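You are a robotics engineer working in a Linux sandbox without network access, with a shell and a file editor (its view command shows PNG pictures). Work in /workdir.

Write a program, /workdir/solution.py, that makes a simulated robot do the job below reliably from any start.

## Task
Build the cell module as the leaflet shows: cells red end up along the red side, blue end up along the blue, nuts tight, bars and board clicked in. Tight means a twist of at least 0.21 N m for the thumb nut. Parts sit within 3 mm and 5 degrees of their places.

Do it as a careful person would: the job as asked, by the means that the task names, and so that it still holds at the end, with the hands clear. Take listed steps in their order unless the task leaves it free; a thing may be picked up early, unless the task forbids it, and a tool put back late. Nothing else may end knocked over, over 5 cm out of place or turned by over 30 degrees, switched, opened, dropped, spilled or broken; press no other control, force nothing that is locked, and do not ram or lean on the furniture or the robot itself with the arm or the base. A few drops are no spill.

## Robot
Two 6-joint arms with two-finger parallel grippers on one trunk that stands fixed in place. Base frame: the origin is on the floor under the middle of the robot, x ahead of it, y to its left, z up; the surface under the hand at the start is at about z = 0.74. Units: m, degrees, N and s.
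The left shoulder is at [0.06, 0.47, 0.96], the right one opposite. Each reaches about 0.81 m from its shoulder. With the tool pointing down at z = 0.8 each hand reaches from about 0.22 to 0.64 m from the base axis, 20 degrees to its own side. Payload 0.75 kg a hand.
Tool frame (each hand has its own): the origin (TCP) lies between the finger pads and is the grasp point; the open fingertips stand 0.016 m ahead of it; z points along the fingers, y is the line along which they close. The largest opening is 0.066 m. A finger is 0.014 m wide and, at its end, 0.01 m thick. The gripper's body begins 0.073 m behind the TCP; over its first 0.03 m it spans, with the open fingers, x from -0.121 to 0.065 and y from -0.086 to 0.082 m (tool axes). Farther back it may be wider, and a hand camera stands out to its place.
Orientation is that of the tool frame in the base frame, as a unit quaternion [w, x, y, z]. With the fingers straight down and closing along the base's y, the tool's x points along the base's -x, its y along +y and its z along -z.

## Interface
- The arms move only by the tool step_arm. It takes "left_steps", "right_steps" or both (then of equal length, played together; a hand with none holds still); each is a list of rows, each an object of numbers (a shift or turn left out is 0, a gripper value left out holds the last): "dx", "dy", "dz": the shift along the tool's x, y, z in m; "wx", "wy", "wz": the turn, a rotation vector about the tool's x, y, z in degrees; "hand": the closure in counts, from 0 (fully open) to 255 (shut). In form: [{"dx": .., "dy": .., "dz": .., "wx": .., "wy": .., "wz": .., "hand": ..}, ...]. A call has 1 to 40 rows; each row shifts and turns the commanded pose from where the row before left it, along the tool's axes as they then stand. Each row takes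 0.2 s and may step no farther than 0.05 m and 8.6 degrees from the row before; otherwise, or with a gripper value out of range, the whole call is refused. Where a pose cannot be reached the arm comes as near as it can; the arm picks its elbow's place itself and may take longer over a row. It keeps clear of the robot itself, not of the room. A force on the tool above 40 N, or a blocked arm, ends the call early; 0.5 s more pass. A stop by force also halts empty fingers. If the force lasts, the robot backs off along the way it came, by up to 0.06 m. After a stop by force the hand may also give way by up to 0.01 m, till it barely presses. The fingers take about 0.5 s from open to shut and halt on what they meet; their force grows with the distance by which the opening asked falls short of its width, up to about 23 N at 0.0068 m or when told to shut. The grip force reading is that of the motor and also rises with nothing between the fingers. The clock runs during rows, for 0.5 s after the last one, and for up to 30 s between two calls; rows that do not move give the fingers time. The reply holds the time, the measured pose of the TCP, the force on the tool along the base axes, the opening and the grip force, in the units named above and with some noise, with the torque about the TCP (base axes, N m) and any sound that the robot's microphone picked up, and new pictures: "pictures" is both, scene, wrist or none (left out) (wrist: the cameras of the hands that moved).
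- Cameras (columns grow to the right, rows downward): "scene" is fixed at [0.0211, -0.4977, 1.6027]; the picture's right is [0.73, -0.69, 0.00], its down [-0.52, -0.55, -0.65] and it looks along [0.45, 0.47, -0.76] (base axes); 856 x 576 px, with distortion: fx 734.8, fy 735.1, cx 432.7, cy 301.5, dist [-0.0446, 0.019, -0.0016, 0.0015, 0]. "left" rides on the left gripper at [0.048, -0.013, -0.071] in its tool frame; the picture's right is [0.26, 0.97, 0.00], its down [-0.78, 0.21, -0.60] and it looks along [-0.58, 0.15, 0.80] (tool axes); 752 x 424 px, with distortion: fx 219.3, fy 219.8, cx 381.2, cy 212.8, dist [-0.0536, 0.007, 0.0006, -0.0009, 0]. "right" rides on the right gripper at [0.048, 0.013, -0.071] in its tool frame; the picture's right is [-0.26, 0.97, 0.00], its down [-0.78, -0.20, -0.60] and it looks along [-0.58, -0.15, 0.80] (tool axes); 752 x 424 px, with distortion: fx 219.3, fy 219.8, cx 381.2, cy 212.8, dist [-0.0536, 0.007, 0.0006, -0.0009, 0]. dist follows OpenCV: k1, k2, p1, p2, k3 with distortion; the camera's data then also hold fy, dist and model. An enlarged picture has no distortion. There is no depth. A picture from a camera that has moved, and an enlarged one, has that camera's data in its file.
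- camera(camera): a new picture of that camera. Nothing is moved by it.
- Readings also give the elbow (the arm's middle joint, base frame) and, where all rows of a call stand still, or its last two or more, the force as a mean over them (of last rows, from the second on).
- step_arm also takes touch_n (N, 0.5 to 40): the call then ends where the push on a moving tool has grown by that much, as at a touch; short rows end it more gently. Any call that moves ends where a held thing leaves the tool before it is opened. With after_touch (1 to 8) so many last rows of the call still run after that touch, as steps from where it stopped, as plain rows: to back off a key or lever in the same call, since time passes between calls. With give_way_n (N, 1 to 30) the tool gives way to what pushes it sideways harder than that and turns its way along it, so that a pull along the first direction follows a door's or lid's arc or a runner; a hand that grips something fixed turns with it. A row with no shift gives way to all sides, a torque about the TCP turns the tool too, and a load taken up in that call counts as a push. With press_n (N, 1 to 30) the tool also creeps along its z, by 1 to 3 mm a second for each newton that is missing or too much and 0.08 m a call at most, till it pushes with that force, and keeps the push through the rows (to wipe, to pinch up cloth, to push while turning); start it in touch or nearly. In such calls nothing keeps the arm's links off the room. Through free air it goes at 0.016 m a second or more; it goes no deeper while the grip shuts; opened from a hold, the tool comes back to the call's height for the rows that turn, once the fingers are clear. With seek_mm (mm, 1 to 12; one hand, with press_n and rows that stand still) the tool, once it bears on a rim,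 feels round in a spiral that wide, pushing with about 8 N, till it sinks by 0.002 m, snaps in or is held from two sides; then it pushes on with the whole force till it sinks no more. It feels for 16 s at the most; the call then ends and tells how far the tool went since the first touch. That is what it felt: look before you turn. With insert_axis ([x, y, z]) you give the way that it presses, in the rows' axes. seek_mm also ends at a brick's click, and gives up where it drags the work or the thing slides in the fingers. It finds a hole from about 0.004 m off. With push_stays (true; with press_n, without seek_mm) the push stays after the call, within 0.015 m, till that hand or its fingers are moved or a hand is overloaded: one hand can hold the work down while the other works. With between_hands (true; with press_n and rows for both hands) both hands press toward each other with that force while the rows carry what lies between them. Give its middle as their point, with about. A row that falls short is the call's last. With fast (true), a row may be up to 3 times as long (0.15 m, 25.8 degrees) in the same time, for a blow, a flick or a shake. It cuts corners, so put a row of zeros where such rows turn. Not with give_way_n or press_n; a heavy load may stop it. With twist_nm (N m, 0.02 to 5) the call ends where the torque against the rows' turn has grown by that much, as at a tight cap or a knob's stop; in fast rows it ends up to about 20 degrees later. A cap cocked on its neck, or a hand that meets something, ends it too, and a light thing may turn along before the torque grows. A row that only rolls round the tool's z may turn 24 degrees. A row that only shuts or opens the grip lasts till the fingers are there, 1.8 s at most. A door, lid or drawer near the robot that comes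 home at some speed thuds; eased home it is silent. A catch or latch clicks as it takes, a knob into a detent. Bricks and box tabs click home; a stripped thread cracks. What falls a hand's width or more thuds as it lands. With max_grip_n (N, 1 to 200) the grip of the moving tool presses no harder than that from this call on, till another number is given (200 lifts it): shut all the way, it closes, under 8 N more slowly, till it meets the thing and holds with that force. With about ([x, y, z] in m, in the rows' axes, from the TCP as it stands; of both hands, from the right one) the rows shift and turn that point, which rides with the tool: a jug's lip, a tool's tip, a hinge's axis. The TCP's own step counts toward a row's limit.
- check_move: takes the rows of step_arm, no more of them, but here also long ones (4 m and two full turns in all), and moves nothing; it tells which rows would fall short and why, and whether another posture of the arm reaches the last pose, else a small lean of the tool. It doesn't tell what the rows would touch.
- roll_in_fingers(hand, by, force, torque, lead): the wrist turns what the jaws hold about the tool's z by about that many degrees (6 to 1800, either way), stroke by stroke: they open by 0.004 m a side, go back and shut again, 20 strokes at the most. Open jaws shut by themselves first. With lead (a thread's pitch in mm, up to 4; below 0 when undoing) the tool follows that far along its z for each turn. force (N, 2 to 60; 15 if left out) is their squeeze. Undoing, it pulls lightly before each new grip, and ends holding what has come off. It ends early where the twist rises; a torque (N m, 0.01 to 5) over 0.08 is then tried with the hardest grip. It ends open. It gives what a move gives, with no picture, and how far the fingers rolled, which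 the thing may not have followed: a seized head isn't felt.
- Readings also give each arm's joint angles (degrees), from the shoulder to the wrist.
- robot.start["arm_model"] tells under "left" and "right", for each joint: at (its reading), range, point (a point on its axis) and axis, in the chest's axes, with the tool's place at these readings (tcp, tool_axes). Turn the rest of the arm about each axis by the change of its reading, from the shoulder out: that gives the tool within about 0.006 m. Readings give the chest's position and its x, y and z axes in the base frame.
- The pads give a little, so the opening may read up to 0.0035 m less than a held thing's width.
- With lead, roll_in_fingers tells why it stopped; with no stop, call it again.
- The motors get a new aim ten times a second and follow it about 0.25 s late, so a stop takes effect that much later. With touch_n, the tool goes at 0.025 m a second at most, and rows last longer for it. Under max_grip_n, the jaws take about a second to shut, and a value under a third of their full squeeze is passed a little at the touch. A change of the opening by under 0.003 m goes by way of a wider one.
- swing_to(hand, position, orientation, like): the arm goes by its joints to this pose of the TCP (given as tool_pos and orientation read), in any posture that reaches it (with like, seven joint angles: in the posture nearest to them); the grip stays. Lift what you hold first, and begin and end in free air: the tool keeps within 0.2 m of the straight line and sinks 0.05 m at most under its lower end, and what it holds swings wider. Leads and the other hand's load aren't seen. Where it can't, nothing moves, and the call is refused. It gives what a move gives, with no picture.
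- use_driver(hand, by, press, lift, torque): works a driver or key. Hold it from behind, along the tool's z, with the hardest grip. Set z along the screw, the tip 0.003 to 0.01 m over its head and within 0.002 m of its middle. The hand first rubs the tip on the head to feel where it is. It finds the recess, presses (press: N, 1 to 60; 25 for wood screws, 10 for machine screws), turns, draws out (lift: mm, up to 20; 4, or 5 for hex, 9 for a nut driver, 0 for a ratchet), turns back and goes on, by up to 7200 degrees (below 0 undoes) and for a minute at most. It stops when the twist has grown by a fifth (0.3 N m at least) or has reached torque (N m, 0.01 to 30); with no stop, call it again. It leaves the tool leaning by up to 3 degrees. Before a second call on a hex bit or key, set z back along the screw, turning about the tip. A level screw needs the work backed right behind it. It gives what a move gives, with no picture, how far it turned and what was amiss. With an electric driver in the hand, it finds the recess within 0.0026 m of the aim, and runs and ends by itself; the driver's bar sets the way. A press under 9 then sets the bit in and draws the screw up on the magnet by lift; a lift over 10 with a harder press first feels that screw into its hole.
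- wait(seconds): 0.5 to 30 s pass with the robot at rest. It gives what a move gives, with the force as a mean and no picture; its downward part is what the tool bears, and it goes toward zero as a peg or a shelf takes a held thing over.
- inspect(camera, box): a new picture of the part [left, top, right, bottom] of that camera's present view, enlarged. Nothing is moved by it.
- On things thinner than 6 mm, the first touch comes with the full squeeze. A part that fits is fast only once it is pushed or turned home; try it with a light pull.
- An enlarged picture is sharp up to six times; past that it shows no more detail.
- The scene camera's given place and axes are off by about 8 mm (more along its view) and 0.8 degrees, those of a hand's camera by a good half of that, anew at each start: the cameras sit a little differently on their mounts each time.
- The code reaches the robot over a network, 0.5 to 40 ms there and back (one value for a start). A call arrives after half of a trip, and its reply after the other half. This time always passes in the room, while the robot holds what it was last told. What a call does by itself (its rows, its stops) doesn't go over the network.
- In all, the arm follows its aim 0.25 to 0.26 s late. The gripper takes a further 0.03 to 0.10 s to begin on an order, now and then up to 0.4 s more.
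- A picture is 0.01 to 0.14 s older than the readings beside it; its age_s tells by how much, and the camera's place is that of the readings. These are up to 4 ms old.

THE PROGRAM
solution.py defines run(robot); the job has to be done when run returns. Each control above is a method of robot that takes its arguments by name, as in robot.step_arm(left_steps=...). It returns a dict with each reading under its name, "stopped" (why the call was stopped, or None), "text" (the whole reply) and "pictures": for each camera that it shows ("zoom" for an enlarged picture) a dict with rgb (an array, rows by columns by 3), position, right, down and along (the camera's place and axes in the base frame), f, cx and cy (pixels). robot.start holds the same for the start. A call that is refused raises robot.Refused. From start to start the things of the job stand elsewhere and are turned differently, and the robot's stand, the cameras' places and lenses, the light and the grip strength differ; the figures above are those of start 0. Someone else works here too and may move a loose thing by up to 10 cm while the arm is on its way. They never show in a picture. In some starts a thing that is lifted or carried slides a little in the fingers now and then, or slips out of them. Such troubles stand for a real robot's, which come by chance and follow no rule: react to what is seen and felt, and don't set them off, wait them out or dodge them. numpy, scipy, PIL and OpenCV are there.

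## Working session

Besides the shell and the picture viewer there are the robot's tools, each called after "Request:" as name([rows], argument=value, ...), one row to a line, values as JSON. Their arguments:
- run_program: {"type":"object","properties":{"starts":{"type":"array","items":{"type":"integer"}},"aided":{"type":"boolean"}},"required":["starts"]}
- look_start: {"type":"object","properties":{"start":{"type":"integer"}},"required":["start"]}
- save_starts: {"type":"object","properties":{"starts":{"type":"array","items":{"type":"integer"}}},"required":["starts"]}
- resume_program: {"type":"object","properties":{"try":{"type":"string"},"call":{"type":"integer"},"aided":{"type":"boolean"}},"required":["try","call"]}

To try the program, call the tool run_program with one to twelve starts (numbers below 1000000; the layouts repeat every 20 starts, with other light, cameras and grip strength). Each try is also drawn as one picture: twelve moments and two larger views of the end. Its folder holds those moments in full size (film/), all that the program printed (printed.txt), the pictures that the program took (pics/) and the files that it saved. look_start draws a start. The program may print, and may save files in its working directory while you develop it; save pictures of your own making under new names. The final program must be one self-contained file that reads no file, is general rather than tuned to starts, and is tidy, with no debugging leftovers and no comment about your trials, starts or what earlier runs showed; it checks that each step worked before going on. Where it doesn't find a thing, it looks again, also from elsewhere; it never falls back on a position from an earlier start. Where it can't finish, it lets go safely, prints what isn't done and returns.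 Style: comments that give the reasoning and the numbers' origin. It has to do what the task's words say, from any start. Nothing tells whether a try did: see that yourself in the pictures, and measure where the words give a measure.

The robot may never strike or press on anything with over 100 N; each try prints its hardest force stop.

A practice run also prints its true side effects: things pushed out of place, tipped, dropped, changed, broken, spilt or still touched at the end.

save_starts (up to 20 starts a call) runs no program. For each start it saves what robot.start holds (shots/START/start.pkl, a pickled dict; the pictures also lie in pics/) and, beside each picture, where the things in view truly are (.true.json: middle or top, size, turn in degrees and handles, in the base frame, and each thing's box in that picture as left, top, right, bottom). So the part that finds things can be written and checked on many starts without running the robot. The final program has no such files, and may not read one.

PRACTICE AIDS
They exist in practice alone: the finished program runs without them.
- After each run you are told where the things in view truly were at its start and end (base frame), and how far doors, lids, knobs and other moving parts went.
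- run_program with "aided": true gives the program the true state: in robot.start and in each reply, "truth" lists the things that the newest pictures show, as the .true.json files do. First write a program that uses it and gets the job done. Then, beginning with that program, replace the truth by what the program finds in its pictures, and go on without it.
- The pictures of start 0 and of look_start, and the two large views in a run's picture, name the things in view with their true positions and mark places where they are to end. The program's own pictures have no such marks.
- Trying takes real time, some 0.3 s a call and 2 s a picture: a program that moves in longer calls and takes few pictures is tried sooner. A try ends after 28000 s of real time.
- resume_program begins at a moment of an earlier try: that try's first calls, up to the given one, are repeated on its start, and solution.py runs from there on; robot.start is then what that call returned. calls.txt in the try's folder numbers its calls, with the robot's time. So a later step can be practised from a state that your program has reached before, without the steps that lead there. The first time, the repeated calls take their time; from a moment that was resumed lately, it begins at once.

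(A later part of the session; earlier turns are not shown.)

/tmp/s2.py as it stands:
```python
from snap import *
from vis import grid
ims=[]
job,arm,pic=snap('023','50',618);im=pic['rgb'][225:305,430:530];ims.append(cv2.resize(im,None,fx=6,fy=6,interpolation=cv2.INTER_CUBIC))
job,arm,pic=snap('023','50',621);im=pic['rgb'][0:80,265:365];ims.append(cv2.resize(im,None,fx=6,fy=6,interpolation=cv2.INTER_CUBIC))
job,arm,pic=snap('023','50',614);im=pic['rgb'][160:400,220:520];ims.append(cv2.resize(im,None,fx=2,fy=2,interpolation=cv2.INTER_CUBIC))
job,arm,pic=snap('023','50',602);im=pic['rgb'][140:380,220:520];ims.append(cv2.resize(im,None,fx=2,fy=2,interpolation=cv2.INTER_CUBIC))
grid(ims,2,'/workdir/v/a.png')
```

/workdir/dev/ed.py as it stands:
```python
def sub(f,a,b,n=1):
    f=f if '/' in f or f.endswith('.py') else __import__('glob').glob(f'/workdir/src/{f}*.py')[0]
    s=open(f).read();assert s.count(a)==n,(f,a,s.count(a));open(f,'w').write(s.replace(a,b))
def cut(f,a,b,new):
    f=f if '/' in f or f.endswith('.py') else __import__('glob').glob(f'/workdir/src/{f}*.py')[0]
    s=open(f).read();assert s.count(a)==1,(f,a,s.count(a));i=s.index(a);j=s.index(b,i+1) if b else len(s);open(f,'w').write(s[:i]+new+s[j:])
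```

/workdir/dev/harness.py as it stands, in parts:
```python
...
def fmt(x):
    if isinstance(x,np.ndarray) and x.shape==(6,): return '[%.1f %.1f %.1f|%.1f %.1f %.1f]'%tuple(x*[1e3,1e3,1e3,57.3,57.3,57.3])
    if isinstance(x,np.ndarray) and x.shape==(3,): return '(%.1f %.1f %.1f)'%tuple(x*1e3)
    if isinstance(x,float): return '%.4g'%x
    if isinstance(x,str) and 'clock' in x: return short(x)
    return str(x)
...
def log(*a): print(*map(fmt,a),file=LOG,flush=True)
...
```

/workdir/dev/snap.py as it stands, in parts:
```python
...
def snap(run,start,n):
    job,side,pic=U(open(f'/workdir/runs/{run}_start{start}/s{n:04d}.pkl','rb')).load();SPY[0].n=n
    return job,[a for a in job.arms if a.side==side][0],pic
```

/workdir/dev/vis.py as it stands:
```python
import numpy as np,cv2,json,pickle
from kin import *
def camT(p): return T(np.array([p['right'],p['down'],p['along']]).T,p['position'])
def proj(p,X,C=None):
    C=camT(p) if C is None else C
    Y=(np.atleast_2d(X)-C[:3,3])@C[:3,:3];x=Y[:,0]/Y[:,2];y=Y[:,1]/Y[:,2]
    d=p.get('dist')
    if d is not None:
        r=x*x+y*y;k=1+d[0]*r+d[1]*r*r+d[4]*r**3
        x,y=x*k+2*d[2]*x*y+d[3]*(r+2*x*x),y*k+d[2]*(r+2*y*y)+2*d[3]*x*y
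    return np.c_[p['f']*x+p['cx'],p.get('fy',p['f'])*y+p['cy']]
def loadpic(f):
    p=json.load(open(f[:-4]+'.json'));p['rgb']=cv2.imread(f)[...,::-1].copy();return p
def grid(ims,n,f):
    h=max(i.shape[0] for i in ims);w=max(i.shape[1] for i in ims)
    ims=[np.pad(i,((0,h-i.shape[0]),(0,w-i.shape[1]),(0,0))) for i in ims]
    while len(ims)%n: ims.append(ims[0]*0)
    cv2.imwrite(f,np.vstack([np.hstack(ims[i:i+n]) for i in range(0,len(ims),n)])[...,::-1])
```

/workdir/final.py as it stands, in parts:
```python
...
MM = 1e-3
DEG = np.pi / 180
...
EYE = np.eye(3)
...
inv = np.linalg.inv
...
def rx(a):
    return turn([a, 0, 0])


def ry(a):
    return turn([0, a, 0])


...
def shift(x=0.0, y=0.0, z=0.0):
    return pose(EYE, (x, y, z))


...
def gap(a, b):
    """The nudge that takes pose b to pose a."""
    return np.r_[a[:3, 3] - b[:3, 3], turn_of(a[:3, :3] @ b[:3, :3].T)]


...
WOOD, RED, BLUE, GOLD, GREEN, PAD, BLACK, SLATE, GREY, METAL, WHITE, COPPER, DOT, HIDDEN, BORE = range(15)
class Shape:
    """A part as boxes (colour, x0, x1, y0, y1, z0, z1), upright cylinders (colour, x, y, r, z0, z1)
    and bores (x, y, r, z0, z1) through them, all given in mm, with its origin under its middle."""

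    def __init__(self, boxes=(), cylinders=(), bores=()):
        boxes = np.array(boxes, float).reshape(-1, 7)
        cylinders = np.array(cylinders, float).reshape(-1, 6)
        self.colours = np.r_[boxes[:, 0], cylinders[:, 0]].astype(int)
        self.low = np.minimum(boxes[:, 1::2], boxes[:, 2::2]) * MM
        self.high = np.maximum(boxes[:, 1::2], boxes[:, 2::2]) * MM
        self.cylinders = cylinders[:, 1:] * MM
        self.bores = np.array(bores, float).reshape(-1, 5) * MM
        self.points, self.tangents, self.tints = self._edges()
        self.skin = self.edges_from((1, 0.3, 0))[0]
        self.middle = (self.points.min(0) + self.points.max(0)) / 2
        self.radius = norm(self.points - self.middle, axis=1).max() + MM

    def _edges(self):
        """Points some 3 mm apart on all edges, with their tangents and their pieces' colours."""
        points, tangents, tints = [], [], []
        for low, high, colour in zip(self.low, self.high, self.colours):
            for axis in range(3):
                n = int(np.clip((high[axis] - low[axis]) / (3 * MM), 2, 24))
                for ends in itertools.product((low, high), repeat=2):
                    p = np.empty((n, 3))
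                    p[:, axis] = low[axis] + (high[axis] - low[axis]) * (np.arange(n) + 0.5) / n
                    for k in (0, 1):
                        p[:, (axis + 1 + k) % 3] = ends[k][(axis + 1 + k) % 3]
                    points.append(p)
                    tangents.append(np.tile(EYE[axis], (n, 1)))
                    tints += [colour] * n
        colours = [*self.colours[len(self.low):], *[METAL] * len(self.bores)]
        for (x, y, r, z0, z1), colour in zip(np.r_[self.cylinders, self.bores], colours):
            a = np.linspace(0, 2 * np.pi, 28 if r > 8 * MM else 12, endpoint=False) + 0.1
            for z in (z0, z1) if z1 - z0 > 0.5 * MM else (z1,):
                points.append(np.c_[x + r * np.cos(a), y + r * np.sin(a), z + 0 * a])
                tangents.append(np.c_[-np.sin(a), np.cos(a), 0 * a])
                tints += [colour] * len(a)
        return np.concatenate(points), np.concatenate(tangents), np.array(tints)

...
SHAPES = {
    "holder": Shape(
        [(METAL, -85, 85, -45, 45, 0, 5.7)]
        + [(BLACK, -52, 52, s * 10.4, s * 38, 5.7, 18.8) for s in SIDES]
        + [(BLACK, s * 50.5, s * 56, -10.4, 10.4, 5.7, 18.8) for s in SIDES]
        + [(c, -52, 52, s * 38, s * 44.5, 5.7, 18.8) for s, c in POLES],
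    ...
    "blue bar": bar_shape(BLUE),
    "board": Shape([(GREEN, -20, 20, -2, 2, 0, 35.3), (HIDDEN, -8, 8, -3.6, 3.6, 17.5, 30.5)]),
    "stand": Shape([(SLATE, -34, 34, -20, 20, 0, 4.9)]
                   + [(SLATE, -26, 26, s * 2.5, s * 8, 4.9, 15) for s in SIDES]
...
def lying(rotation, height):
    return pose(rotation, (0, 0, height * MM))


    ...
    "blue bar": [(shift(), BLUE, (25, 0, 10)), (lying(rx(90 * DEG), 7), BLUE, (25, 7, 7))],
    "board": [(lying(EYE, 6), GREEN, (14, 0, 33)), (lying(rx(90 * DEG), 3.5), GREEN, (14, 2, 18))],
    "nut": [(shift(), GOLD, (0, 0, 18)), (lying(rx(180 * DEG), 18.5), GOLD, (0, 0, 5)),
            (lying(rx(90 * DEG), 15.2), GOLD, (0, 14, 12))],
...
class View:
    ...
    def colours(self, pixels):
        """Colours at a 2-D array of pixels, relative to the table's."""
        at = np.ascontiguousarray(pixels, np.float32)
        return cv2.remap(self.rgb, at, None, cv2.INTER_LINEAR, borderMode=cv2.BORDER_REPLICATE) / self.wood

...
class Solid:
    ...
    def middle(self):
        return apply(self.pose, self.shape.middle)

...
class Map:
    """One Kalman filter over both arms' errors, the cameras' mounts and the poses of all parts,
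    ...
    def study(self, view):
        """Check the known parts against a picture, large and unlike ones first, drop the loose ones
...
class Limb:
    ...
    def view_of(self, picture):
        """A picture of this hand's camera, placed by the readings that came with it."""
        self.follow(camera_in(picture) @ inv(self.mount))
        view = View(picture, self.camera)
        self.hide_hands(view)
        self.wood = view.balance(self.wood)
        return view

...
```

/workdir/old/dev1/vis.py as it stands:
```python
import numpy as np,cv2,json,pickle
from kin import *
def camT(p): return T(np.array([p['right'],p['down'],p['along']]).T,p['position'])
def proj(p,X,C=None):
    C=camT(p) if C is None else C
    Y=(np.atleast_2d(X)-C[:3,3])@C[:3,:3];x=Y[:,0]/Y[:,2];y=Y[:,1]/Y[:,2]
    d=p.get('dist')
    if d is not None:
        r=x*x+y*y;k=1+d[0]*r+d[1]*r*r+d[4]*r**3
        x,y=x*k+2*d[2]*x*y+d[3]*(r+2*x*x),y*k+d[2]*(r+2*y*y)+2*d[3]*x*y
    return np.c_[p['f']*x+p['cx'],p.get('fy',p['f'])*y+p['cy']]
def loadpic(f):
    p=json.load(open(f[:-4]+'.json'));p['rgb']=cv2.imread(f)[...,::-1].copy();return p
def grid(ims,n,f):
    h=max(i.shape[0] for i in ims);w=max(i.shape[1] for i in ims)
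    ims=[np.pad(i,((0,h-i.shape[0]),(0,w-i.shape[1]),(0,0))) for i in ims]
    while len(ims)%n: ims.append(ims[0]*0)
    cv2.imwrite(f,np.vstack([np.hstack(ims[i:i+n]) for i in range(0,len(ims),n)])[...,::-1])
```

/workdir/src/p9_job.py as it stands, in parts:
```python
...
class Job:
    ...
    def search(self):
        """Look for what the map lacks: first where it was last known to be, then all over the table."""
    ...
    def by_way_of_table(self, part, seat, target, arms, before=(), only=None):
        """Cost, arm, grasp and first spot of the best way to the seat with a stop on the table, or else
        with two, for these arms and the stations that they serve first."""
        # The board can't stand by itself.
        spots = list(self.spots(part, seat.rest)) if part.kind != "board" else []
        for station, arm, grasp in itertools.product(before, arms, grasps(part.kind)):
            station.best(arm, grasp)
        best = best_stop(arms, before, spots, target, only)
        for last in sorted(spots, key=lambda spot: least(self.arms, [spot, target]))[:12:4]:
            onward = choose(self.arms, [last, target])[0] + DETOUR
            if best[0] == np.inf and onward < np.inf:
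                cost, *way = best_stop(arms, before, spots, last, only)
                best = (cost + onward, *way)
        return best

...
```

```bash
cd /workdir && ls runs/029_start214 | grep -E '^(o|s|ck)08[89]' ; python - <<'E'
import cv2,numpy as np,glob
fs=['o0887','o0889','o0893','o0895']
fs=[f for f in sorted(glob.glob('/workdir/runs/029_start214/o08[89]*.jpg'))]
print(fs)
t=[cv2.imread(f) for f in fs[-4:]]
print(t[0].shape)
cv2.imwrite('/workdir/v/a.png',np.vstack([np.hstack(t[:2]),np.hstack(t[2:4])]))
E
for d in runs/0{28,29,30,31}_start*; do sed -n '/fetch board/,$p' $d/log.txt 2>/dev/null| grep -E 'took board|slid|not found|TROUBLE' | cut -c1-90 | sed "s|^|$(basename $d) |"; done
```

```text
ck0889.pkl
o0882.jpg
o0884.jpg
o0889.jpg
o0893.jpg
o0895.jpg
s0882.pkl
s0884.pkl
s0889.pkl
s0893.pkl
s0895.pkl
['/workdir/runs/029_start214/o0882.jpg', '/workdir/runs/029_start214/o0884.jpg', '/workdir/runs/029_start214/o0889.jpg', '/workdir/runs/029_start214/o0893.jpg', '/workdir/runs/029_start214/o0895.jpg']
(421, 752, 3)
028_start200 917 t=1347 took board [0.7 -0.1 0.3|-0.1 -0.1 0.0] 0.0389
028_start201 962 t=1381 took board [-1.1 0.2 -1.5|0.1 -0.1 -0.1] 0.0062
028_start201 970 t=1392 held part not found
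028_start203 1025 t=1417 took board [0.8 -0.1 1.1|-0.1 0.1 -0.0] 0.0388
028_start203 1052 t=1450 held part not found
028_start203 1055 t=1456 slid [-30.8 2.6 2.0|-6.7 -37.8 6.9]
028_start203 1067 t=1466 held part not found
028_start203 1070 t=1472 held part not found
028_start203 1082 t=1481 held part not found
028_start203 1100 t=1501 held part not found
028_start203 1103 t=1506 held part not found
028_start203 1120 t=1524 held part not found
028_start203 1123 t=1530 held part not found
028_start203 1134 t=1538 held part not found
028_start203 1137 t=1543 held part not found
028_start203 1148 t=1552 held part not found
028_start203 1151 t=1557 held part not found
028_start203 1162 t=1565 held part not found
028_start203 1164 t=1570 TROUBLE the board wouldn't go in
028_start203 1169 t=1581 held part not found
028_start203 1171 t=1582 held part not found
028_start203 1183 t=1591 held part not found
028_start203 1186 t=1597 held part not found
028_start203 1198 t=1606 held part not found
028_start203 1201 t=1611 held part not found
028_start203 1218 t=1627 held part not found
028_start203 1221 t=1633 held part not found
028_start203 1232 t=1641 held part not found
028_start203 1235 t=1646 held part not found
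028_start203 1246 t=1654 held part not found
028_start203 1249 t=1660 held part not found
028_start203 1261 t=1669 held part not found
028_start203 1264 t=1674 held part not found
028_start203 1276 t=1683 held part not found
028_start203 1279 t=1688 held part not found
028_start203 1290 t=1696 held part not found
028_start203 1292 t=1702 TROUBLE the board wouldn't go in
028_start203 1297 t=1712 held part not found
028_start203 1299 t=1714 held part not found
028_start203 1316 t=1730 held part not found
028_start203 1319 t=1736 held part not found
028_start203 1330 t=1744 held part not found
028_start203 1333 t=1749 held part not found
028_start203 1344 t=1758 held part not found
028_start203 1347 t=1763 held part not found
028_start203 1363 t=1777 held part not found
028_start203 1366 t=1783 held part not found
028_start203 1377 t=1791 held part not found
028_start203 1380 t=1796 held part not found
028_start203 1391 t=1805 held part not found
028_start203 1394 t=1810 held part not found
028_start203 1406 t=1819 held part not found
028_start203 1409 t=1824 held part not found
028_start203 1420 t=1832 held part not found
028_start203 1422 t=1838 TROUBLE the board wouldn't go in
028_start203 1427 t=1848 held part not found
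028_start203 1429 t=1850 held part not found
028_start203 1441 t=1859 held part not found
028_start203 1444 t=1864 held part not found
028_start203 1456 t=1873 held part not found
028_start203 1459 t=1878 held part not found
028_start203 1471 t=1887 held part not found
028_start203 1474 t=1893 held part not found
028_start203 1486 t=1902 held part not found
028_start203 1489 t=1907 held part not found
028_start203 1501 t=1916 held part not found
028_start203 1504 t=1921 held part not found
028_start203 1516 t=1930 held part not found
028_start203 1519 t=1935 held part not found
028_start203 1531 t=1944 held part not found
028_start203 1534 t=1949 held part not found
028_start203 1546 t=1958 held part not found
028_start203 1548 t=1964 TROUBLE the board wouldn't go in
028_start203 1553 t=1974 held part not found
028_start203 1555 t=1976 held part not found
028_start203 1566 t=1984 held part not found
028_start203 1569 t=1990 held part not found
028_start203 1580 t=1998 held part not found
028_start203 1583 t=2003 held part not found
028_start203 1595 t=2012 held part not found
028_start203 1598 t=2017 held part not found
028_start203 1610 t=2026 held part not found
028_start203 1613 t=2032 held part not found
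028_start203 1625 t=2041 held part not found
028_start203 1628 t=2046 held part not found
028_start203 1639 t=2054 held part not found
028_start203 1642 t=2060 held part not found
028_start203 1654 t=2069 held part not found
028_start203 1657 t=2074 held part not found
028_start203 1668 t=2082 held part not found
028_start203 1670 t=2087 TROUBLE the board wouldn't go in
028_start203 1675 t=2102 held part not found
028_start204 1136 t=1724 took board [-4.8 -2.2 -3.6|0.3 -0.4 -0.0] 0.0388
028_start204 1164 t=1779 took board [2.0 1.3 3.2|-0.1 0.2 1.1] 0.0003
028_start204 1165 t=1780 TROUBLE the board wasn't between the fingers
028_start204 1185 t=1814 took board [0.8 0.8 -0.4|-0.1 0.1 -0.0] 0.0387
028_start204 1198 t=1842 took board [-0.7 -2.4 1.3|0.1 -0.1 -0.1] 0.0063
028_start204 1204 t=1857 held part not found
028_start204 1206 t=1859 held part not found
028_start205 960 t=1446 took board [-2.1 0.1 -3.2|-0.1 -0.3 0.2] 0.0388
028_start206 904 t=1389 took board [0.1 -1.0 -0.1|0.1 -0.0 0.1] 0.0387
028_start207 1035 t=1520 took board [1.0 -0.3 2.0|0.0 0.4 0.1] 0.0386
028_start208 991 t=1450 took board [-2.4 -0.4 -1.3|-0.2 -0.3 -0.0] 0.0386
028_start209 1052 t=1564 took board [0.0 -0.8 0.3|0.1 0.1 -0.0] 0.0385
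028_start210 982 t=1472 took board [1.0 -1.0 -0.3|0.1 0.1 -0.1] 0.0386
028_start211 948 t=1392 took board [-2.4 -0.6 -1.5|-0.0 -0.2 0.2] 0.0386
029_start212 968 t=1420 took board [-0.3 -0.2 0.1|0.0 -0.1 -0.0] 0.039
029_start213 1000 t=1526 took board [1.2 -0.7 -0.7|0.1 0.3 0.0] 0.039
029_start214 887 t=1334 took board [1.3 1.0 -0.8|-5.1 0.3 -4.8] 0.0058
029_start214 893 t=1346 slid [-3.3 -2.2 6.5|2.2 -9.8 -1.1]
029_start214 908 t=1361 held part not found
029_start215 838 t=1266 took board [-1.4 1.0 -1.3|-0.2 -0.2 -0.2] 0.0388
029_start216 989 t=1465 took board [1.4 -0.2 0.8|0.2 0.4 0.0] 0.039
029_start217 928 t=1383 took board [-0.7 -1.0 0.3|-0.1 0.1 0.0] 0.0389
029_start218 1073 t=1717 took board [0.2 -0.5 -0.8|0.0 -0.1 0.1] 0.0388
029_start219 935 t=1363 took board [0.3 -0.4 -0.3|0.3 0.1 0.3] 0.0059
029_start220 935 t=1394 took board [1.0 -0.5 0.5|0.1 0.2 0.2] 0.039
029_start221 1097 t=1517 took board [-4.5 -2.9 -3.3|0.2 -0.5 -0.4] 0.0059
029_start221 1105 t=1528 held part not found
029_start222 1349 t=2207 took board [0.4 -1.0 -0.2|0.0 0.1 0.2] 0.0387
029_start223 1070 t=1580 took board [-2.6 -0.3 -2.0|-0.1 -0.5 -0.0] 0.0384
030_start224 1011 t=1603 took board [0.8 -0.5 0.3|-0.2 -0.1 0.2] 0.0387
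030_start225 1040 t=1492 took board [0.1 -0.2 0.5|-0.1 -0.1 0.0] 0.0388
030_start226 1135 t=1666 took board [0.5 -1.8 0.1|0.3 0.3 0.1] 0.0388
030_start227 934 t=1310 took board [1.6 0.4 0.4|0.1 -0.1 0.1] 0.0388
030_start228 986 t=1448 took board [0.5 -0.5 -0.0|0.2 0.2 -0.0] 0.0391
030_start229 918 t=1316 took board [1.7 -0.6 1.5|-0.1 0.2 -0.2] 0.0392
030_start230 975 t=1461 took board [1.3 1.3 1.7|-0.2 0.4 -0.1] 0.0388
030_start232 1021 t=1484 took board [0.7 -1.1 1.5|0.2 0.2 -0.1] 0.0388
030_start232 1029 t=1497 slid [0.3 -0.2 0.3|0.2 0.0 0.0]
030_start233 1015 t=1493 took board [-1.0 -0.6 -1.2|0.0 0.1 0.1] 0.0388
031_start236 947 t=1377 took board [0.1 -1.7 -0.3|0.1 0.2 0.2] 0.0385
031_start237 950 t=1350 took board [0.1 -0.1 1.8|0.2 0.1 0.1] 0.0389
031_start238 969 t=1485 took board [-0.2 -0.2 -0.8|-0.0 0.0 0.3] 0.0388
031_start239 1160 t=1649 took board [-1.4 0.4 -0.8|-0.1 -0.1 -0.3] 0.0061
031_start240 883 t=1293 took board [1.3 -1.7 1.0|0.1 -0.1 -0.1] 0.0387
031_start241 889 t=1289 took board [0.8 0.0 -0.6|-0.1 0.2 0.3] 0.0057
031_start242 1074 t=1553 took board [1.4 -1.2 1.9|0.1 0.4 0.1] 0.039
031_start243 1013 t=1484 took board [2.3 0.1 -2.6|0.1 0.1 0.1] 0.0389
031_start244 1103 t=1698 took board [-3.0 -1.1 -2.0|0.3 -0.4 -0.3] 0.0388
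031_start245 1000 t=1488 took board [0.8 -0.4 1.2|-0.0 0.3 0.1] 0.039
031_start246 927 t=1388 took board [1.2 0.6 0.3|-0.2 -0.1 0.0] 0.0387
031_start247 968 t=1368 took board [1.5 -1.1 0.7|0.1 -0.0 -0.2] 0.039
```

View /workdir/v/a.png

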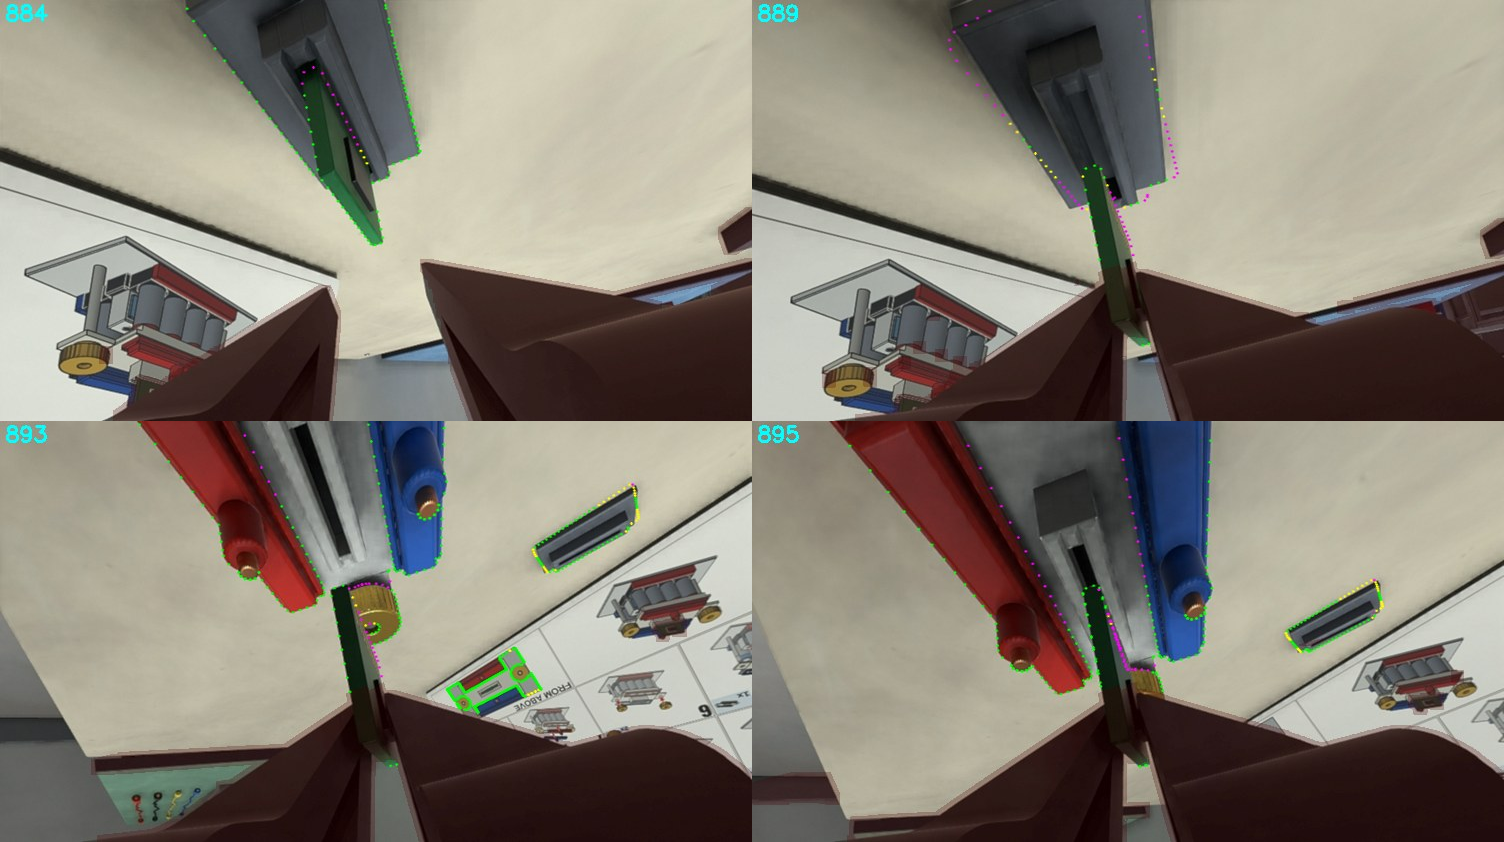

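```bash
cd /workdir && cat dev/snap.py; cat dev/t20.py | head -40; cat dev/drops.py | head -40; du -sh runs; df -h /workdir | tail -1
```

```text
from harness import *
import harness
class Dummy: n=0;clock=0
SPY[0]=Dummy();harness.LOG=sys.stdout
def snap(run,start,n):
    job,side,pic=U(open(f'/workdir/runs/{run}_start{start}/s{n:04d}.pkl','rb')).load();SPY[0].n=n
    return job,[a for a in job.arms if a.side==side][0],pic
"""t20.py run start kind x y z n1 n2 .. : show the best guess in each view"""
from snap import *
from vis import grid
import io
os.chdir('/tmp');harness.show=lambda v:None
run,start,kind=sys.argv[1:4];T=np.array(sys.argv[4:7],float);views=[]
for n in map(int,sys.argv[7:]):
    job,arm,pic=snap(run,start,n);w=job.world
    for p in w.parts(kind):
        if p.parent is None and norm(p.middle-T)<(.03 if kind=='cell' else .06): w.remove(p)
    w.tumbled.add(kind);v=arm.view_of(pic);w.study(v);views.append(v)
ims=[]
def draw(v,where,doubt):
    s=Solid(shape_of(kind,where),where);o=fit(v,s,doubt,w.solids())[0];sw=Swatches(s,w.solids(),v.eye,30)
    c=v.project(T);S=3;M=np.array([[S,0,376-S*c[0]],[0,S,210-S*c[1]]]);im=cv2.warpAffine(v.rgb,M,(752,420))
    for x,y,k in harness.marks(o): cv2.circle(im,(int(M[0,2]+S*x),int(M[1,2]+S*y)),2,[(0,255,0),(255,255,0),(255,0,255)][int(k)],-1)
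    for (x,y),r in zip(v.project(sw.points),v.rate(sw.points,sw.colours,1)): cv2.drawMarker(im,(int(M[0,2]+S*x),int(M[1,2]+S*y)),(0,255,255) if r>.4 else (255,0,0),0,5)
    cv2.putText(im,'%.2f %.2f'%(o.agreement(),sw.merit(v)),(5,20),0,.7,(0,0,255),2);ims.append(im)
for v in views:
    s,where,doubt=w.best_guess([v],kind,T)
    if where is not None: draw(v,where,BETWEEN_VIEWS)
if len(views)>1:
    s,where,doubt=w.best_guess(views,kind,T)
    for v in views: draw(v,where,BETWEEN_VIEWS)
grid(ims,2,'/workdir/v/a.png')
"""dev-only: drop parts on purpose to exercise the recovery"""
from harness import *
import harness
NAMES={'cell':'round cell','strip':'cooling strip','top':'white top holder','nut':'thumb nut','red bar':'red collector bar','blue bar':'blue collector bar','board':'green monitor board'}
class Cap(Exception): pass
def drops(robot,resume=None,cells=3,screw=None,kinds=NAMES,again=False,cap=2400):
    start=int(re.search(r'start(\d+)',os.getcwd()).group(1));rng=np.random.default_rng(start)
    inject=[None];said=[None]
    class R:
        start=robot.start;Refused=robot.Refused
        def __getattr__(s,name):
            def g(**k):
                if name=='step_arm' and inject[0]:
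                    rows=[dict(r) for r in k[inject[0][0]]];rows[max(len(rows)-3,0)]['hand']=inject[0][1]
                    k[inject[0][0]]=rows+[{},{},{'hand':255},{},{},{}];inject[0]=None
                r=getattr(robot,name)(**k)
                if r.get('clock',0)>cap: raise Cap()
                if name=='inspect' and r.get('truth') and JOB[0]:
                    T=r['truth']['things'] if isinstance(r['truth'],dict) else r['truth']
                    t=['%s%s t%s y%s'%(x['name'].split()[-1],x['centre'],x['tilt'],x['yaw']) for x in T for kind in JOB[0].world.tumbled
                       if x['name']==NAMES.get(kind) and (kind!='cell' or 5<x['tilt']<175)]
                    if t and t!=said[0]: log('   TRUTH',*t);said[0]=t
                return r
            return g
    job=begin(R(),resume)
    seats=[s for st in job.steps.values() for s in st];C=[s for s in seats if s.kind=='cell']
    due=[s for s in seats if s.kind!='cell' and s.kind in kinds]+[C[i] for i in rng.choice(8,cells,replace=False)]
    if resume and not again: due=[]
    now=[None];_take=Job.take
    def take(self,arm,part,*a):
        _take(self,arm,part,*a)
        if now[0] in due:
            due.remove(now[0]);h=rng.choice([.002,.08,.11,.14,.15]);log('DROP',part.kind,h,part.middle)
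            inject[0]=(arm.side+'_steps',counts(arm.grasp.width+.005));arm.descend(arm.tool.pose,h,0,pace=.02)
    Job.take=take
    _fill=Job.fill
    def fill(self,seat): now[0]=seat;_fill(self,seat)
    Job.fill=fill
    if screw is None: screw=start%4==0
    try:
39G	runs
/dev/vda        252G   41G   41G  51% /
```

```bash
cd /workdir && cat > dev/b1.py <<'E'
"""held board: old shape against one with the contact band"""
from snap import *
import io,glob
os.chdir('/tmp');harness.show=lambda v:None;harness.LOG=io.StringIO()
old=SHAPES['board']
V={'old':old,
 'hid':Shape([(GREEN,-20,20,-2,2,0,35.3),(HIDDEN,-8,8,-3.6,3.6,17.5,30.5),(HIDDEN,-17.5,17.5,-2.1,2.1,-0.1,8)]),
 'hid2':Shape([(GREEN,-20,20,-2,2,0,35.3),(HIDDEN,-8,8,-3.6,3.6,17.5,30.5),(HIDDEN,-17.5,17.5,-2.1,2.1,0.05,8)]),}
rep=[]
def report(self,view,part,o,ag,shown,me):
    if part is not None and part.kind=='board': rep.append((ag,me,len(o.points)))
Map.report=report
for d in sys.argv[1:]:
    run,s=d.split(':');L=open(f'/workdir/runs/{run}_start{s}/log.txt').read()
    n0=int(re.search(r'(\d+) t=\d+ took board',L).group(1))
    ns=[n for n in sorted(int(f[-8:-4]) for f in glob.glob(f'/workdir/runs/{run}_start{s}/s*.pkl') if 'spy' not in f) if n>n0][:3]
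    for n in ns:
        out=[]
        for k,shape in V.items():
            SHAPES['board']=shape
            job,arm,pic=snap(run,s,n)
            if not arm.held: break
            rep.clear();v=arm.view_of(pic);job.world.study(v)
            out.append('%s %d %.2f/%.2f n%d %s'%(k,job.world.verdicts.get(arm.held,0),*(rep[0] if rep else (0,0,0)),fmt(gap(arm.held.local,inv(arm.grasp.local)))))
        if out: print(d,n,'w%.0f t%d'%(arm.grasp.width*1e3,arm.grasp.tilt),' | '.join(out),flush=True)
E
python dev/b1.py 029:214 028:201 029:219 029:221 031:239 031:241 029:213 031:236 031:237 031:244 031:246 028:200 2>&1 | tail -40
```

```text
029:214 889 w7 t46 old 3 0.50/0.98 n26 [0.1 -0.3 -2.2|0.3 1.0 -0.4] | hid 3 1.00/0.98 n12 [0.1 -0.3 -2.1|0.2 1.0 -0.4] | hid2 3 1.00/0.98 n12 [0.1 -0.3 -2.1|0.2 1.0 -0.4]
029:214 893 w7 t46 old 2 0.46/0.84 n26 [0.1 -0.3 -2.2|0.3 1.1 -0.4] | hid 3 0.92/0.84 n12 [0.1 -0.3 -1.7|0.2 0.5 -0.4] | hid2 3 0.92/0.84 n12 [0.1 -0.3 -1.7|0.2 0.5 -0.4]
029:214 895 w7 t46 old 3 0.58/0.91 n24 [-2.4 -1.9 4.6|2.1 -7.1 -0.5] | hid 0 0.00/0.00 n0 [-3.3 -2.2 6.5|2.2 -9.8 -1.1] | hid2 0 0.00/0.00 n0 [-3.3 -2.2 6.5|2.2 -9.8 -1.1]
028:201 964 w7 t16 old 3 0.60/1.02 n20 [-2.2 0.0 -1.5|0.1 -0.7 0.2] | hid 3 0.92/1.02 n13 [-2.2 0.0 -1.5|0.0 -0.7 0.2] | hid2 3 0.92/1.02 n13 [-2.2 0.0 -1.5|0.0 -0.7 0.2]
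028:201 968 w7 t16 old 3 0.79/0.82 n14 [-1.0 0.2 -0.4|-0.1 -0.5 0.5] | hid 0 0.00/0.00 n0 [-2.2 0.0 -1.5|0.1 -0.7 0.2] | hid2 0 0.00/0.00 n0 [-2.2 0.0 -1.5|0.1 -0.7 0.2]
028:201 970 w7 t16 old 0 0.00/0.00 n0 [-1.0 0.2 -0.4|-0.1 -0.5 0.5] | hid 0 0.00/0.00 n0 [-1.0 0.2 -0.4|-0.1 -0.5 0.5] | hid2 0 0.00/0.00 n0 [-1.0 0.2 -0.4|-0.1 -0.5 0.5]
029:219 937 w7 t32 old 3 0.69/1.02 n29 [0.5 0.2 0.8|-0.3 -0.0 -0.1] | hid 3 1.00/1.02 n19 [0.5 0.2 0.9|-0.2 -0.2 -0.1] | hid2 3 1.00/1.02 n19 [0.5 0.2 0.9|-0.2 -0.2 -0.1]
029:219 941 w7 t32 old 3 0.76/0.97 n25 [0.4 0.1 1.1|-0.2 -0.2 -0.2] | hid 3 1.00/1.01 n16 [0.5 0.2 0.8|-0.4 0.3 -0.2] | hid2 3 1.00/1.01 n16 [0.5 0.2 0.8|-0.4 0.3 -0.2]
029:219 943 w7 t32 old 3 0.81/0.95 n16 [0.4 0.1 1.1|-0.2 -0.3 -0.2] | hid 3 1.00/0.95 n13 [0.4 0.1 1.1|-0.2 -0.3 -0.2] | hid2 3 1.00/0.95 n13 [0.4 0.1 1.1|-0.2 -0.3 -0.2]
029:221 1099 w7 t16 old 3 0.75/0.94 n16 [-4.4 -0.0 -3.8|-0.0 -0.4 -0.1] | hid 0 0.00/0.00 n0 [-4.7 0.0 -3.2|0.0 -0.5 0.0] | hid2 0 0.00/0.00 n0 [-4.7 0.0 -3.2|0.0 -0.5 0.0]
029:221 1103 w7 t16 old 3 0.75/1.02 n16 [-4.6 -0.2 -3.7|0.2 -0.5 -0.1] | hid 0 0.00/0.00 n0 [-4.4 -0.0 -3.8|-0.0 -0.4 -0.1] | hid2 0 0.00/0.00 n0 [-4.4 -0.0 -3.8|-0.0 -0.4 -0.1]
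029:221 1105 w7 t16 old 0 0.00/0.00 n0 [-4.6 -0.2 -3.7|0.2 -0.5 -0.1] | hid 0 0.00/0.00 n0 [-4.6 -0.2 -3.7|0.2 -0.5 -0.1] | hid2 0 0.00/0.00 n0 [-4.6 -0.2 -3.7|0.2 -0.5 -0.1]
031:239 1162 w7 t32 old 3 0.72/1.02 n25 [-3.7 -0.1 -1.1|0.0 -1.8 -0.1] | hid 3 1.00/1.02 n16 [-3.7 -0.1 -1.0|0.1 -1.9 -0.1] | hid2 3 1.00/1.02 n16 [-3.7 -0.1 -1.0|0.1 -1.8 -0.1]
031:239 1166 w7 t32 old 3 0.64/1.00 n22 [-3.4 -0.1 -1.3|0.1 -0.8 -0.2] | hid 0 0.00/0.00 n0 [-3.7 -0.1 -1.1|0.0 -1.7 -0.1] | hid2 0 0.00/0.00 n0 [-3.7 -0.1 -1.1|0.0 -1.7 -0.1]
031:239 1168 w7 t32 old 3 0.87/1.00 n15 [-3.2 -0.2 -0.8|0.1 0.3 -0.0] | hid 3 1.00/1.00 n13 [-3.2 -0.2 -0.8|0.1 0.3 -0.1] | hid2 3 1.00/1.00 n13 [-3.2 -0.2 -0.8|0.1 0.3 -0.1]
031:241 891 w7 t16 old 3 0.75/1.01 n24 [-0.7 -0.3 -1.1|0.3 0.9 0.2] | hid 3 1.00/1.01 n14 [-0.7 -0.3 -1.7|0.3 0.8 0.1] | hid2 3 1.00/1.01 n14 [-0.7 -0.3 -1.7|0.3 0.8 0.1]
031:241 895 w7 t16 old 3 0.68/1.02 n19 [-1.3 -0.4 -0.3|0.3 0.2 0.4] | hid 3 0.93/1.02 n14 [-1.3 -0.4 -0.4|0.3 0.2 0.5] | hid2 3 0.93/1.02 n14 [-1.3 -0.4 -0.4|0.3 0.2 0.5]
031:241 897 w7 t16 old 3 0.65/1.01 n20 [-1.3 -0.4 -0.5|0.3 0.1 0.4] | hid 3 1.00/1.01 n13 [-1.3 -0.4 -0.5|0.3 0.1 0.4] | hid2 3 1.00/1.01 n13 [-1.3 -0.4 -0.5|0.3 0.1 0.4]
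029:213 1002 w40 t40 old 3 0.65/0.94 n23 [1.3 -0.2 -0.9|0.1 0.5 -0.1] | hid 3 1.00/1.00 n12 [1.3 -0.2 -0.9|0.1 0.5 -0.1] | hid2 3 1.00/1.00 n12 [1.3 -0.2 -0.9|0.1 0.5 -0.1]
029:213 1006 w40 t40 old 3 0.76/0.73 n34 [1.4 -0.2 -0.9|0.1 0.7 -0.0] | hid 3 1.00/0.78 n23 [1.4 -0.2 -0.9|0.1 0.8 -0.0] | hid2 3 1.00/0.78 n23 [1.4 -0.2 -0.9|0.1 0.8 -0.0]
029:213 1008 w40 t40 old 3 0.82/0.60 n34 [1.4 -0.2 -0.9|0.0 0.7 -0.0] | hid 3 1.00/0.64 n22 [1.4 -0.2 -0.9|0.1 0.7 -0.0] | hid2 3 1.00/0.64 n22 [1.4 -0.2 -0.9|0.1 0.7 -0.0]
031:236 949 w40 t32 old 3 0.74/0.90 n27 [-1.8 -0.3 -0.9|0.3 -1.0 -0.1] | hid 3 1.00/1.01 n16 [-1.8 -0.3 -0.9|0.3 -1.0 -0.1] | hid2 3 1.00/1.01 n16 [-1.8 -0.3 -0.9|0.3 -1.0 -0.1]
031:236 953 w40 t32 old 3 0.64/0.93 n22 [-1.9 -0.4 -0.7|0.4 -0.9 -0.0] | hid 0 0.00/0.00 n0 [-1.9 -0.4 -0.9|0.3 -1.0 -0.1] | hid2 0 0.00/0.00 n0 [-1.9 -0.4 -0.9|0.3 -1.0 -0.1]
031:236 955 w40 t32 old 3 0.74/0.80 n31 [-1.9 -0.4 -0.7|0.4 -0.9 0.0] | hid 3 1.00/0.84 n20 [-1.9 -0.4 -0.7|0.4 -0.9 0.0] | hid2 3 1.00/0.84 n20 [-1.9 -0.4 -0.7|0.4 -0.9 0.0]
031:237 952 w40 t0 old 3 0.79/0.88 n28 [-0.3 0.1 1.8|-0.0 -0.3 -0.1] | hid 3 1.00/0.88 n16 [-0.4 0.1 1.6|-0.0 -0.6 -0.1] | hid2 3 1.00/0.88 n16 [-0.4 0.1 1.6|-0.0 -0.6 -0.1]
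031:237 956 w40 t0 old 3 0.79/0.97 n28 [-0.3 0.1 1.8|-0.1 -0.2 -0.1] | hid 3 1.00/1.01 n16 [-0.4 0.1 1.6|-0.0 -0.6 -0.1] | hid2 3 1.00/1.01 n16 [-0.4 0.1 1.6|-0.0 -0.6 -0.1]
031:237 958 w40 t0 old 3 0.70/0.96 n27 [-0.2 0.1 1.5|-0.0 -0.4 -0.1] | hid 3 1.00/1.00 n15 [-0.2 0.1 1.5|-0.0 -0.4 -0.1] | hid2 3 1.00/1.00 n15 [-0.2 0.1 1.5|-0.0 -0.4 -0.1]
031:244 1105 w40 t40 old 3 0.58/0.96 n19 [-4.5 -0.0 -2.1|0.0 -1.4 -0.1] | hid 0 0.00/0.00 n0 [-3.2 0.0 -1.9|-0.0 -0.4 -0.0] | hid2 0 0.00/0.00 n0 [-3.2 0.0 -1.9|-0.0 -0.4 -0.0]
031:244 1109 w40 t40 old 3 0.77/0.79 n30 [-4.3 -0.0 -2.4|0.1 -0.1 -0.1] | hid 3 1.00/0.83 n19 [-4.3 -0.0 -2.4|0.1 -0.2 -0.1] | hid2 3 1.00/0.86 n19 [-4.3 -0.0 -2.4|0.1 -0.1 -0.1]
031:244 1111 w40 t40 old 3 0.80/0.51 n30 [-4.4 -0.0 -2.3|0.1 -0.2 -0.1] | hid 3 1.00/0.56 n19 [-4.4 -0.0 -2.3|0.1 -0.2 -0.1] | hid2 3 1.00/0.56 n19 [-4.4 -0.0 -2.3|0.1 -0.2 -0.1]
031:246 929 w40 t24 old 3 0.71/0.94 n28 [-0.2 -0.4 -0.1|0.3 -1.6 -0.0] | hid 3 1.00/0.97 n17 [-0.2 -0.4 -0.1|0.3 -1.5 -0.0] | hid2 3 1.00/0.97 n17 [-0.2 -0.4 -0.1|0.3 -1.5 -0.0]
031:246 933 w40 t24 old 3 0.77/0.91 n35 [1.8 -0.4 3.3|0.2 -1.2 0.0] | hid 3 1.00/0.95 n24 [1.8 -0.4 3.3|0.3 -1.2 0.0] | hid2 3 1.00/0.95 n24 [1.8 -0.4 3.3|0.3 -1.2 0.0]
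031:246 935 w40 t24 old 3 0.71/0.91 n34 [1.6 -0.5 3.6|0.2 -1.2 0.0] | hid 3 0.96/0.97 n23 [1.7 -0.5 3.6|0.2 -1.2 0.0] | hid2 3 0.96/0.97 n23 [1.7 -0.5 3.6|0.2 -1.2 0.0]
028:200 919 w40 t0 old 3 0.75/0.98 n24 [0.1 -0.1 -0.4|0.1 -1.1 0.0] | hid 3 1.00/0.98 n13 [0.2 -0.1 -0.3|0.0 -0.8 0.0] | hid2 3 1.00/0.98 n13 [0.2 -0.1 -0.3|0.0 -0.8 0.0]
028:200 923 w40 t0 old 3 0.71/0.99 n24 [0.2 -0.1 -0.6|0.1 -1.1 0.0] | hid 3 0.92/1.01 n13 [0.0 -0.1 -0.5|0.0 -1.3 0.0] | hid2 3 0.92/1.01 n13 [0.0 -0.1 -0.5|0.0 -1.3 0.0]
028:200 925 w40 t0 old 3 1.00/0.98 n12 [0.2 -0.1 -0.7|0.1 -1.2 0.0] | hid 3 1.00/1.01 n12 [0.2 -0.1 -0.7|0.1 -1.2 0.0] | hid2 3 1.00/1.01 n12 [0.2 -0.1 -0.7|0.1 -1.2 0.0]
```

```bash
cd /workdir && cat > /tmp/e.py <<'E'
from ed import *
sub('p2','''    and bores (x, y, r, z0, z1) through them, all given in mm, with its origin under its middle."""

    def __init__(self, boxes=(), cylinders=(), bores=()):''','''    and bores (x, y, r, z0, z1) through them, all given in mm, with its origin under its middle."""

    def __init__(self, boxes=(), cylinders=(), bores=(), spacing=3):''')
sub('p2','self._edges()','self._edges(spacing * MM)')
sub('p2','''    def _edges(self):
        """Points some 3 mm apart on all edges, with their tangents and their pieces' colours."""''','''    def _edges(self, spacing):
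        """Points about so far apart on all edges, with their tangents and their pieces' colours."""''')
sub('p2','(high[axis] - low[axis]) / (3 * MM), 2, 24','(high[axis] - low[axis]) / spacing, 2, 24')
sub('p2','''    "board": Shape([(GREEN, -20, 20, -2, 2, 0, 35.3), (HIDDEN, -8, 8, -3.6, 3.6, 17.5, 30.5)]),
''','''    # The contacts at the board's foot mirror what is near. Little else of it shows between the fingers,
    # so its edges are sampled twice as closely.
    "board": Shape([(GREEN, -20, 20, -2, 2, 0, 35.3), (HIDDEN, -8, 8, -3.6, 3.6, 17.5, 30.5),
                    (HIDDEN, -17.5, 17.5, -2.1, 2.1, -0.1, 8)], spacing=1.5),
''')
sub('p2','''    "board": [(lying(EYE, 6), GREEN, (14, 0, 33)), (lying(rx(90 * DEG), 3.5), GREEN, (14, 2, 18))],
''','''    "board": [(lying(EYE, 6), GREEN, (14, 0, 33)), (shift(), GREEN, (14, 0, 33)),
              (lying(rx(90 * DEG), 3.5), GREEN, (14, 2, 18)), (lying(ry(-90 * DEG), 20), GREEN, (18, 0, 22))],
''')
sub('p9',"# The board can't stand by itself.","# The board topples too easily for a stop that can be done without.")
E
PYTHONPATH=dev python /tmp/e.py
sed -i "s/^V={'old':old,/V={'new':old};W={/" dev/b1.py
python dev/b1.py 029:214 028:201 029:219 029:221 031:239 031:241 029:213 031:236 031:237 031:244 031:246 028:200 2>&1 | tail -40; sed -n 40,80p dev/drops.py; cat dev/d1.py | head -40
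```

```text
029:214 889 w7 t46 new 3 0.79/0.94 n19 [2.4 -0.2 -2.1|0.2 2.9 -0.3]
029:214 893 w7 t46 new 3 0.95/0.88 n20 [0.1 -0.3 -1.6|0.2 0.4 -0.3]
029:214 895 w7 t46 new 3 0.88/0.96 n25 [-1.7 -1.8 3.0|2.2 -4.8 0.3]
028:201 964 w7 t16 new 3 0.96/0.91 n27 [-2.3 0.0 -1.3|0.0 -1.1 0.2]
028:201 968 w7 t16 new 3 0.95/1.02 n22 [-1.0 0.2 -0.4|-0.1 -0.6 0.5]
028:201 970 w7 t16 new 3 0.95/1.01 n22 [-1.0 0.2 -0.3|-0.1 -0.6 0.5]
029:219 937 w7 t32 new 3 1.00/1.01 n37 [0.6 0.3 0.7|-0.4 0.1 -0.0]
029:219 941 w7 t32 new 3 1.00/0.99 n31 [0.5 0.2 0.9|-0.3 0.1 -0.2]
029:219 943 w7 t32 new 3 1.00/1.01 n27 [0.4 0.0 1.1|-0.1 -0.3 -0.2]
029:221 1099 w7 t16 new 3 1.00/0.92 n23 [-4.3 -0.0 -4.0|-0.0 -0.2 -0.0]
029:221 1103 w7 t16 new 3 0.95/0.66 n20 [-4.6 -0.2 -3.6|0.1 -0.5 -0.2]
029:221 1105 w7 t16 new 3 1.00/1.02 n16 [-4.6 -0.2 -3.7|0.2 -0.5 -0.1]
031:239 1162 w7 t32 new 3 1.00/1.02 n30 [-3.6 -0.1 -1.1|0.0 -1.7 -0.1]
031:239 1166 w7 t32 new 3 0.95/0.97 n22 [-3.8 -0.2 -0.9|0.2 -1.9 -0.2]
031:239 1168 w7 t32 new 3 1.00/1.00 n23 [-3.3 -0.2 -0.7|0.1 0.1 -0.0]
031:241 891 w7 t16 new 3 1.00/1.02 n32 [-0.7 -0.3 -1.1|0.3 1.3 0.2]
031:241 895 w7 t16 new 3 1.00/0.91 n27 [-1.3 -0.5 -0.3|0.4 0.2 0.6]
031:241 897 w7 t16 new 3 1.00/1.01 n25 [-1.3 -0.4 -0.4|0.3 0.0 0.4]
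029:213 1002 w40 t40 new 3 1.00/1.01 n24 [1.3 -0.2 -0.9|0.1 0.4 -0.1]
029:213 1006 w40 t40 new 3 1.00/0.77 n43 [1.4 -0.2 -0.9|0.1 0.6 -0.0]
029:213 1008 w40 t40 new 3 1.00/0.51 n45 [1.4 -0.2 -0.9|0.0 0.7 0.0]
031:236 949 w40 t32 new 3 1.00/1.01 n32 [-1.8 -0.4 -0.8|0.4 -0.8 -0.1]
031:236 953 w40 t32 new 3 1.00/0.97 n21 [-1.9 -0.4 -0.6|0.4 -0.9 -0.0]
031:236 955 w40 t32 new 3 1.00/0.86 n41 [-1.9 -0.4 -0.6|0.4 -0.9 0.0]
031:237 952 w40 t0 new 3 1.00/0.89 n28 [-0.4 0.1 1.6|-0.1 -0.6 -0.1]
031:237 956 w40 t0 new 3 1.00/1.01 n29 [-0.3 0.1 1.8|-0.0 -0.2 -0.1]
031:237 958 w40 t0 new 3 0.96/1.00 n28 [-0.2 0.1 1.6|-0.1 -0.4 -0.1]
031:244 1105 w40 t40 new 3 1.00/1.01 n16 [-4.5 -0.0 -2.2|0.0 -1.1 -0.0]
031:244 1109 w40 t40 new 3 1.00/0.83 n38 [-4.4 -0.0 -2.4|0.0 -0.6 -0.1]
031:244 1111 w40 t40 new 3 1.00/0.72 n38 [-4.4 -0.0 -2.4|0.0 -0.5 -0.1]
031:246 929 w40 t24 new 3 1.00/0.98 n35 [-0.1 -0.4 -0.1|0.3 -1.1 -0.1]
031:246 933 w40 t24 new 3 1.00/0.98 n45 [1.8 -0.4 3.3|0.2 -1.2 0.1]
031:246 935 w40 t24 new 3 0.96/0.98 n45 [1.7 -0.5 3.6|0.2 -1.2 0.0]
028:200 919 w40 t0 new 3 1.00/0.99 n24 [0.1 -0.1 -0.5|0.1 -1.2 0.0]
028:200 923 w40 t0 new 3 1.00/1.02 n25 [0.4 0.0 -0.3|-0.0 -0.5 0.0]
028:200 925 w40 t0 new 3 1.00/0.98 n24 [0.2 -0.1 -0.7|0.1 -1.2 0.0]
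    try:
        if not resume: job.persist(job.survey)
        for seat in seats:
            if seat.part: continue
            try:
                (job.click_in if seat.kind in CLICKING else job.fill)(seat);log('SEATED',seat.kind)
                if screw and seat is job.steps['nuts'][1] and job.steps['nuts'][0].part: job.fasten(*job.steps['nuts'])
            except Trouble as t:
                log('SKIP',seat.kind,t);print('skip',seat.kind);job.persist(job.put_away)
                if seat.kind=='top': break
                if seat.kind!='cell' and seat.kind!='nut': job.world.tumbled.discard(seat.kind)
        job.persist(job.put_away)
    except Cap: log('SKIP cap')
    except Exception: log(traceback.format_exc());print('CRASH')
    log('END',job.snaps(),'cpu %.0f'%time.process_time())
from s2 import *
import sys
def go(i,verbose):
    st,log=load(i);W,A=setup(st);T=truth(i);ims=[];t0=time.time()
    for n,(s,pic,_,op) in enumerate(log):
        M=[];R=[]
        def rep(view,part,o,ag,shown,me):
            M.append(marks(o))
            if part is not None and (getattr(part,'score',0) or ag<.7 or me<.55): R.append('%s%s=%.2f/%.2f'%(part.kind,'(%.2f)'%part.score if getattr(part,'score',0) else '',ag,me));part.score=0
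        W.report=rep;t=time.time();a=A[s];a.other.follow(op);v=a.view_of(pic)
        if n%5==0: a.find_mount(v)
        r=W.study(v)
        if verbose: print(n,s[0],'%.1fs'%(time.time()-t),len(r),' '.join(R))
        ims.append(draw(v,M))
    print(i,'%.0fs'%(time.time()-t0),'LACK',{k:W.lacks(k) for k in SHAPES if W.lacks(k)},compare(W.parts(),T),[(p.pose[:2,3].round(2),round(yaw_of(p.pose)/DEG)) for p in W.parts('leaflet')])
    if verbose: grid(ims[:6],2,'v/a.png');grid(ims[6:],2,'v/b.png')
if __name__=='__main__':
  if len(sys.argv)>1: go(int(sys.argv[1]),1)
  else:
    for i in STARTS: go(i,0)
```

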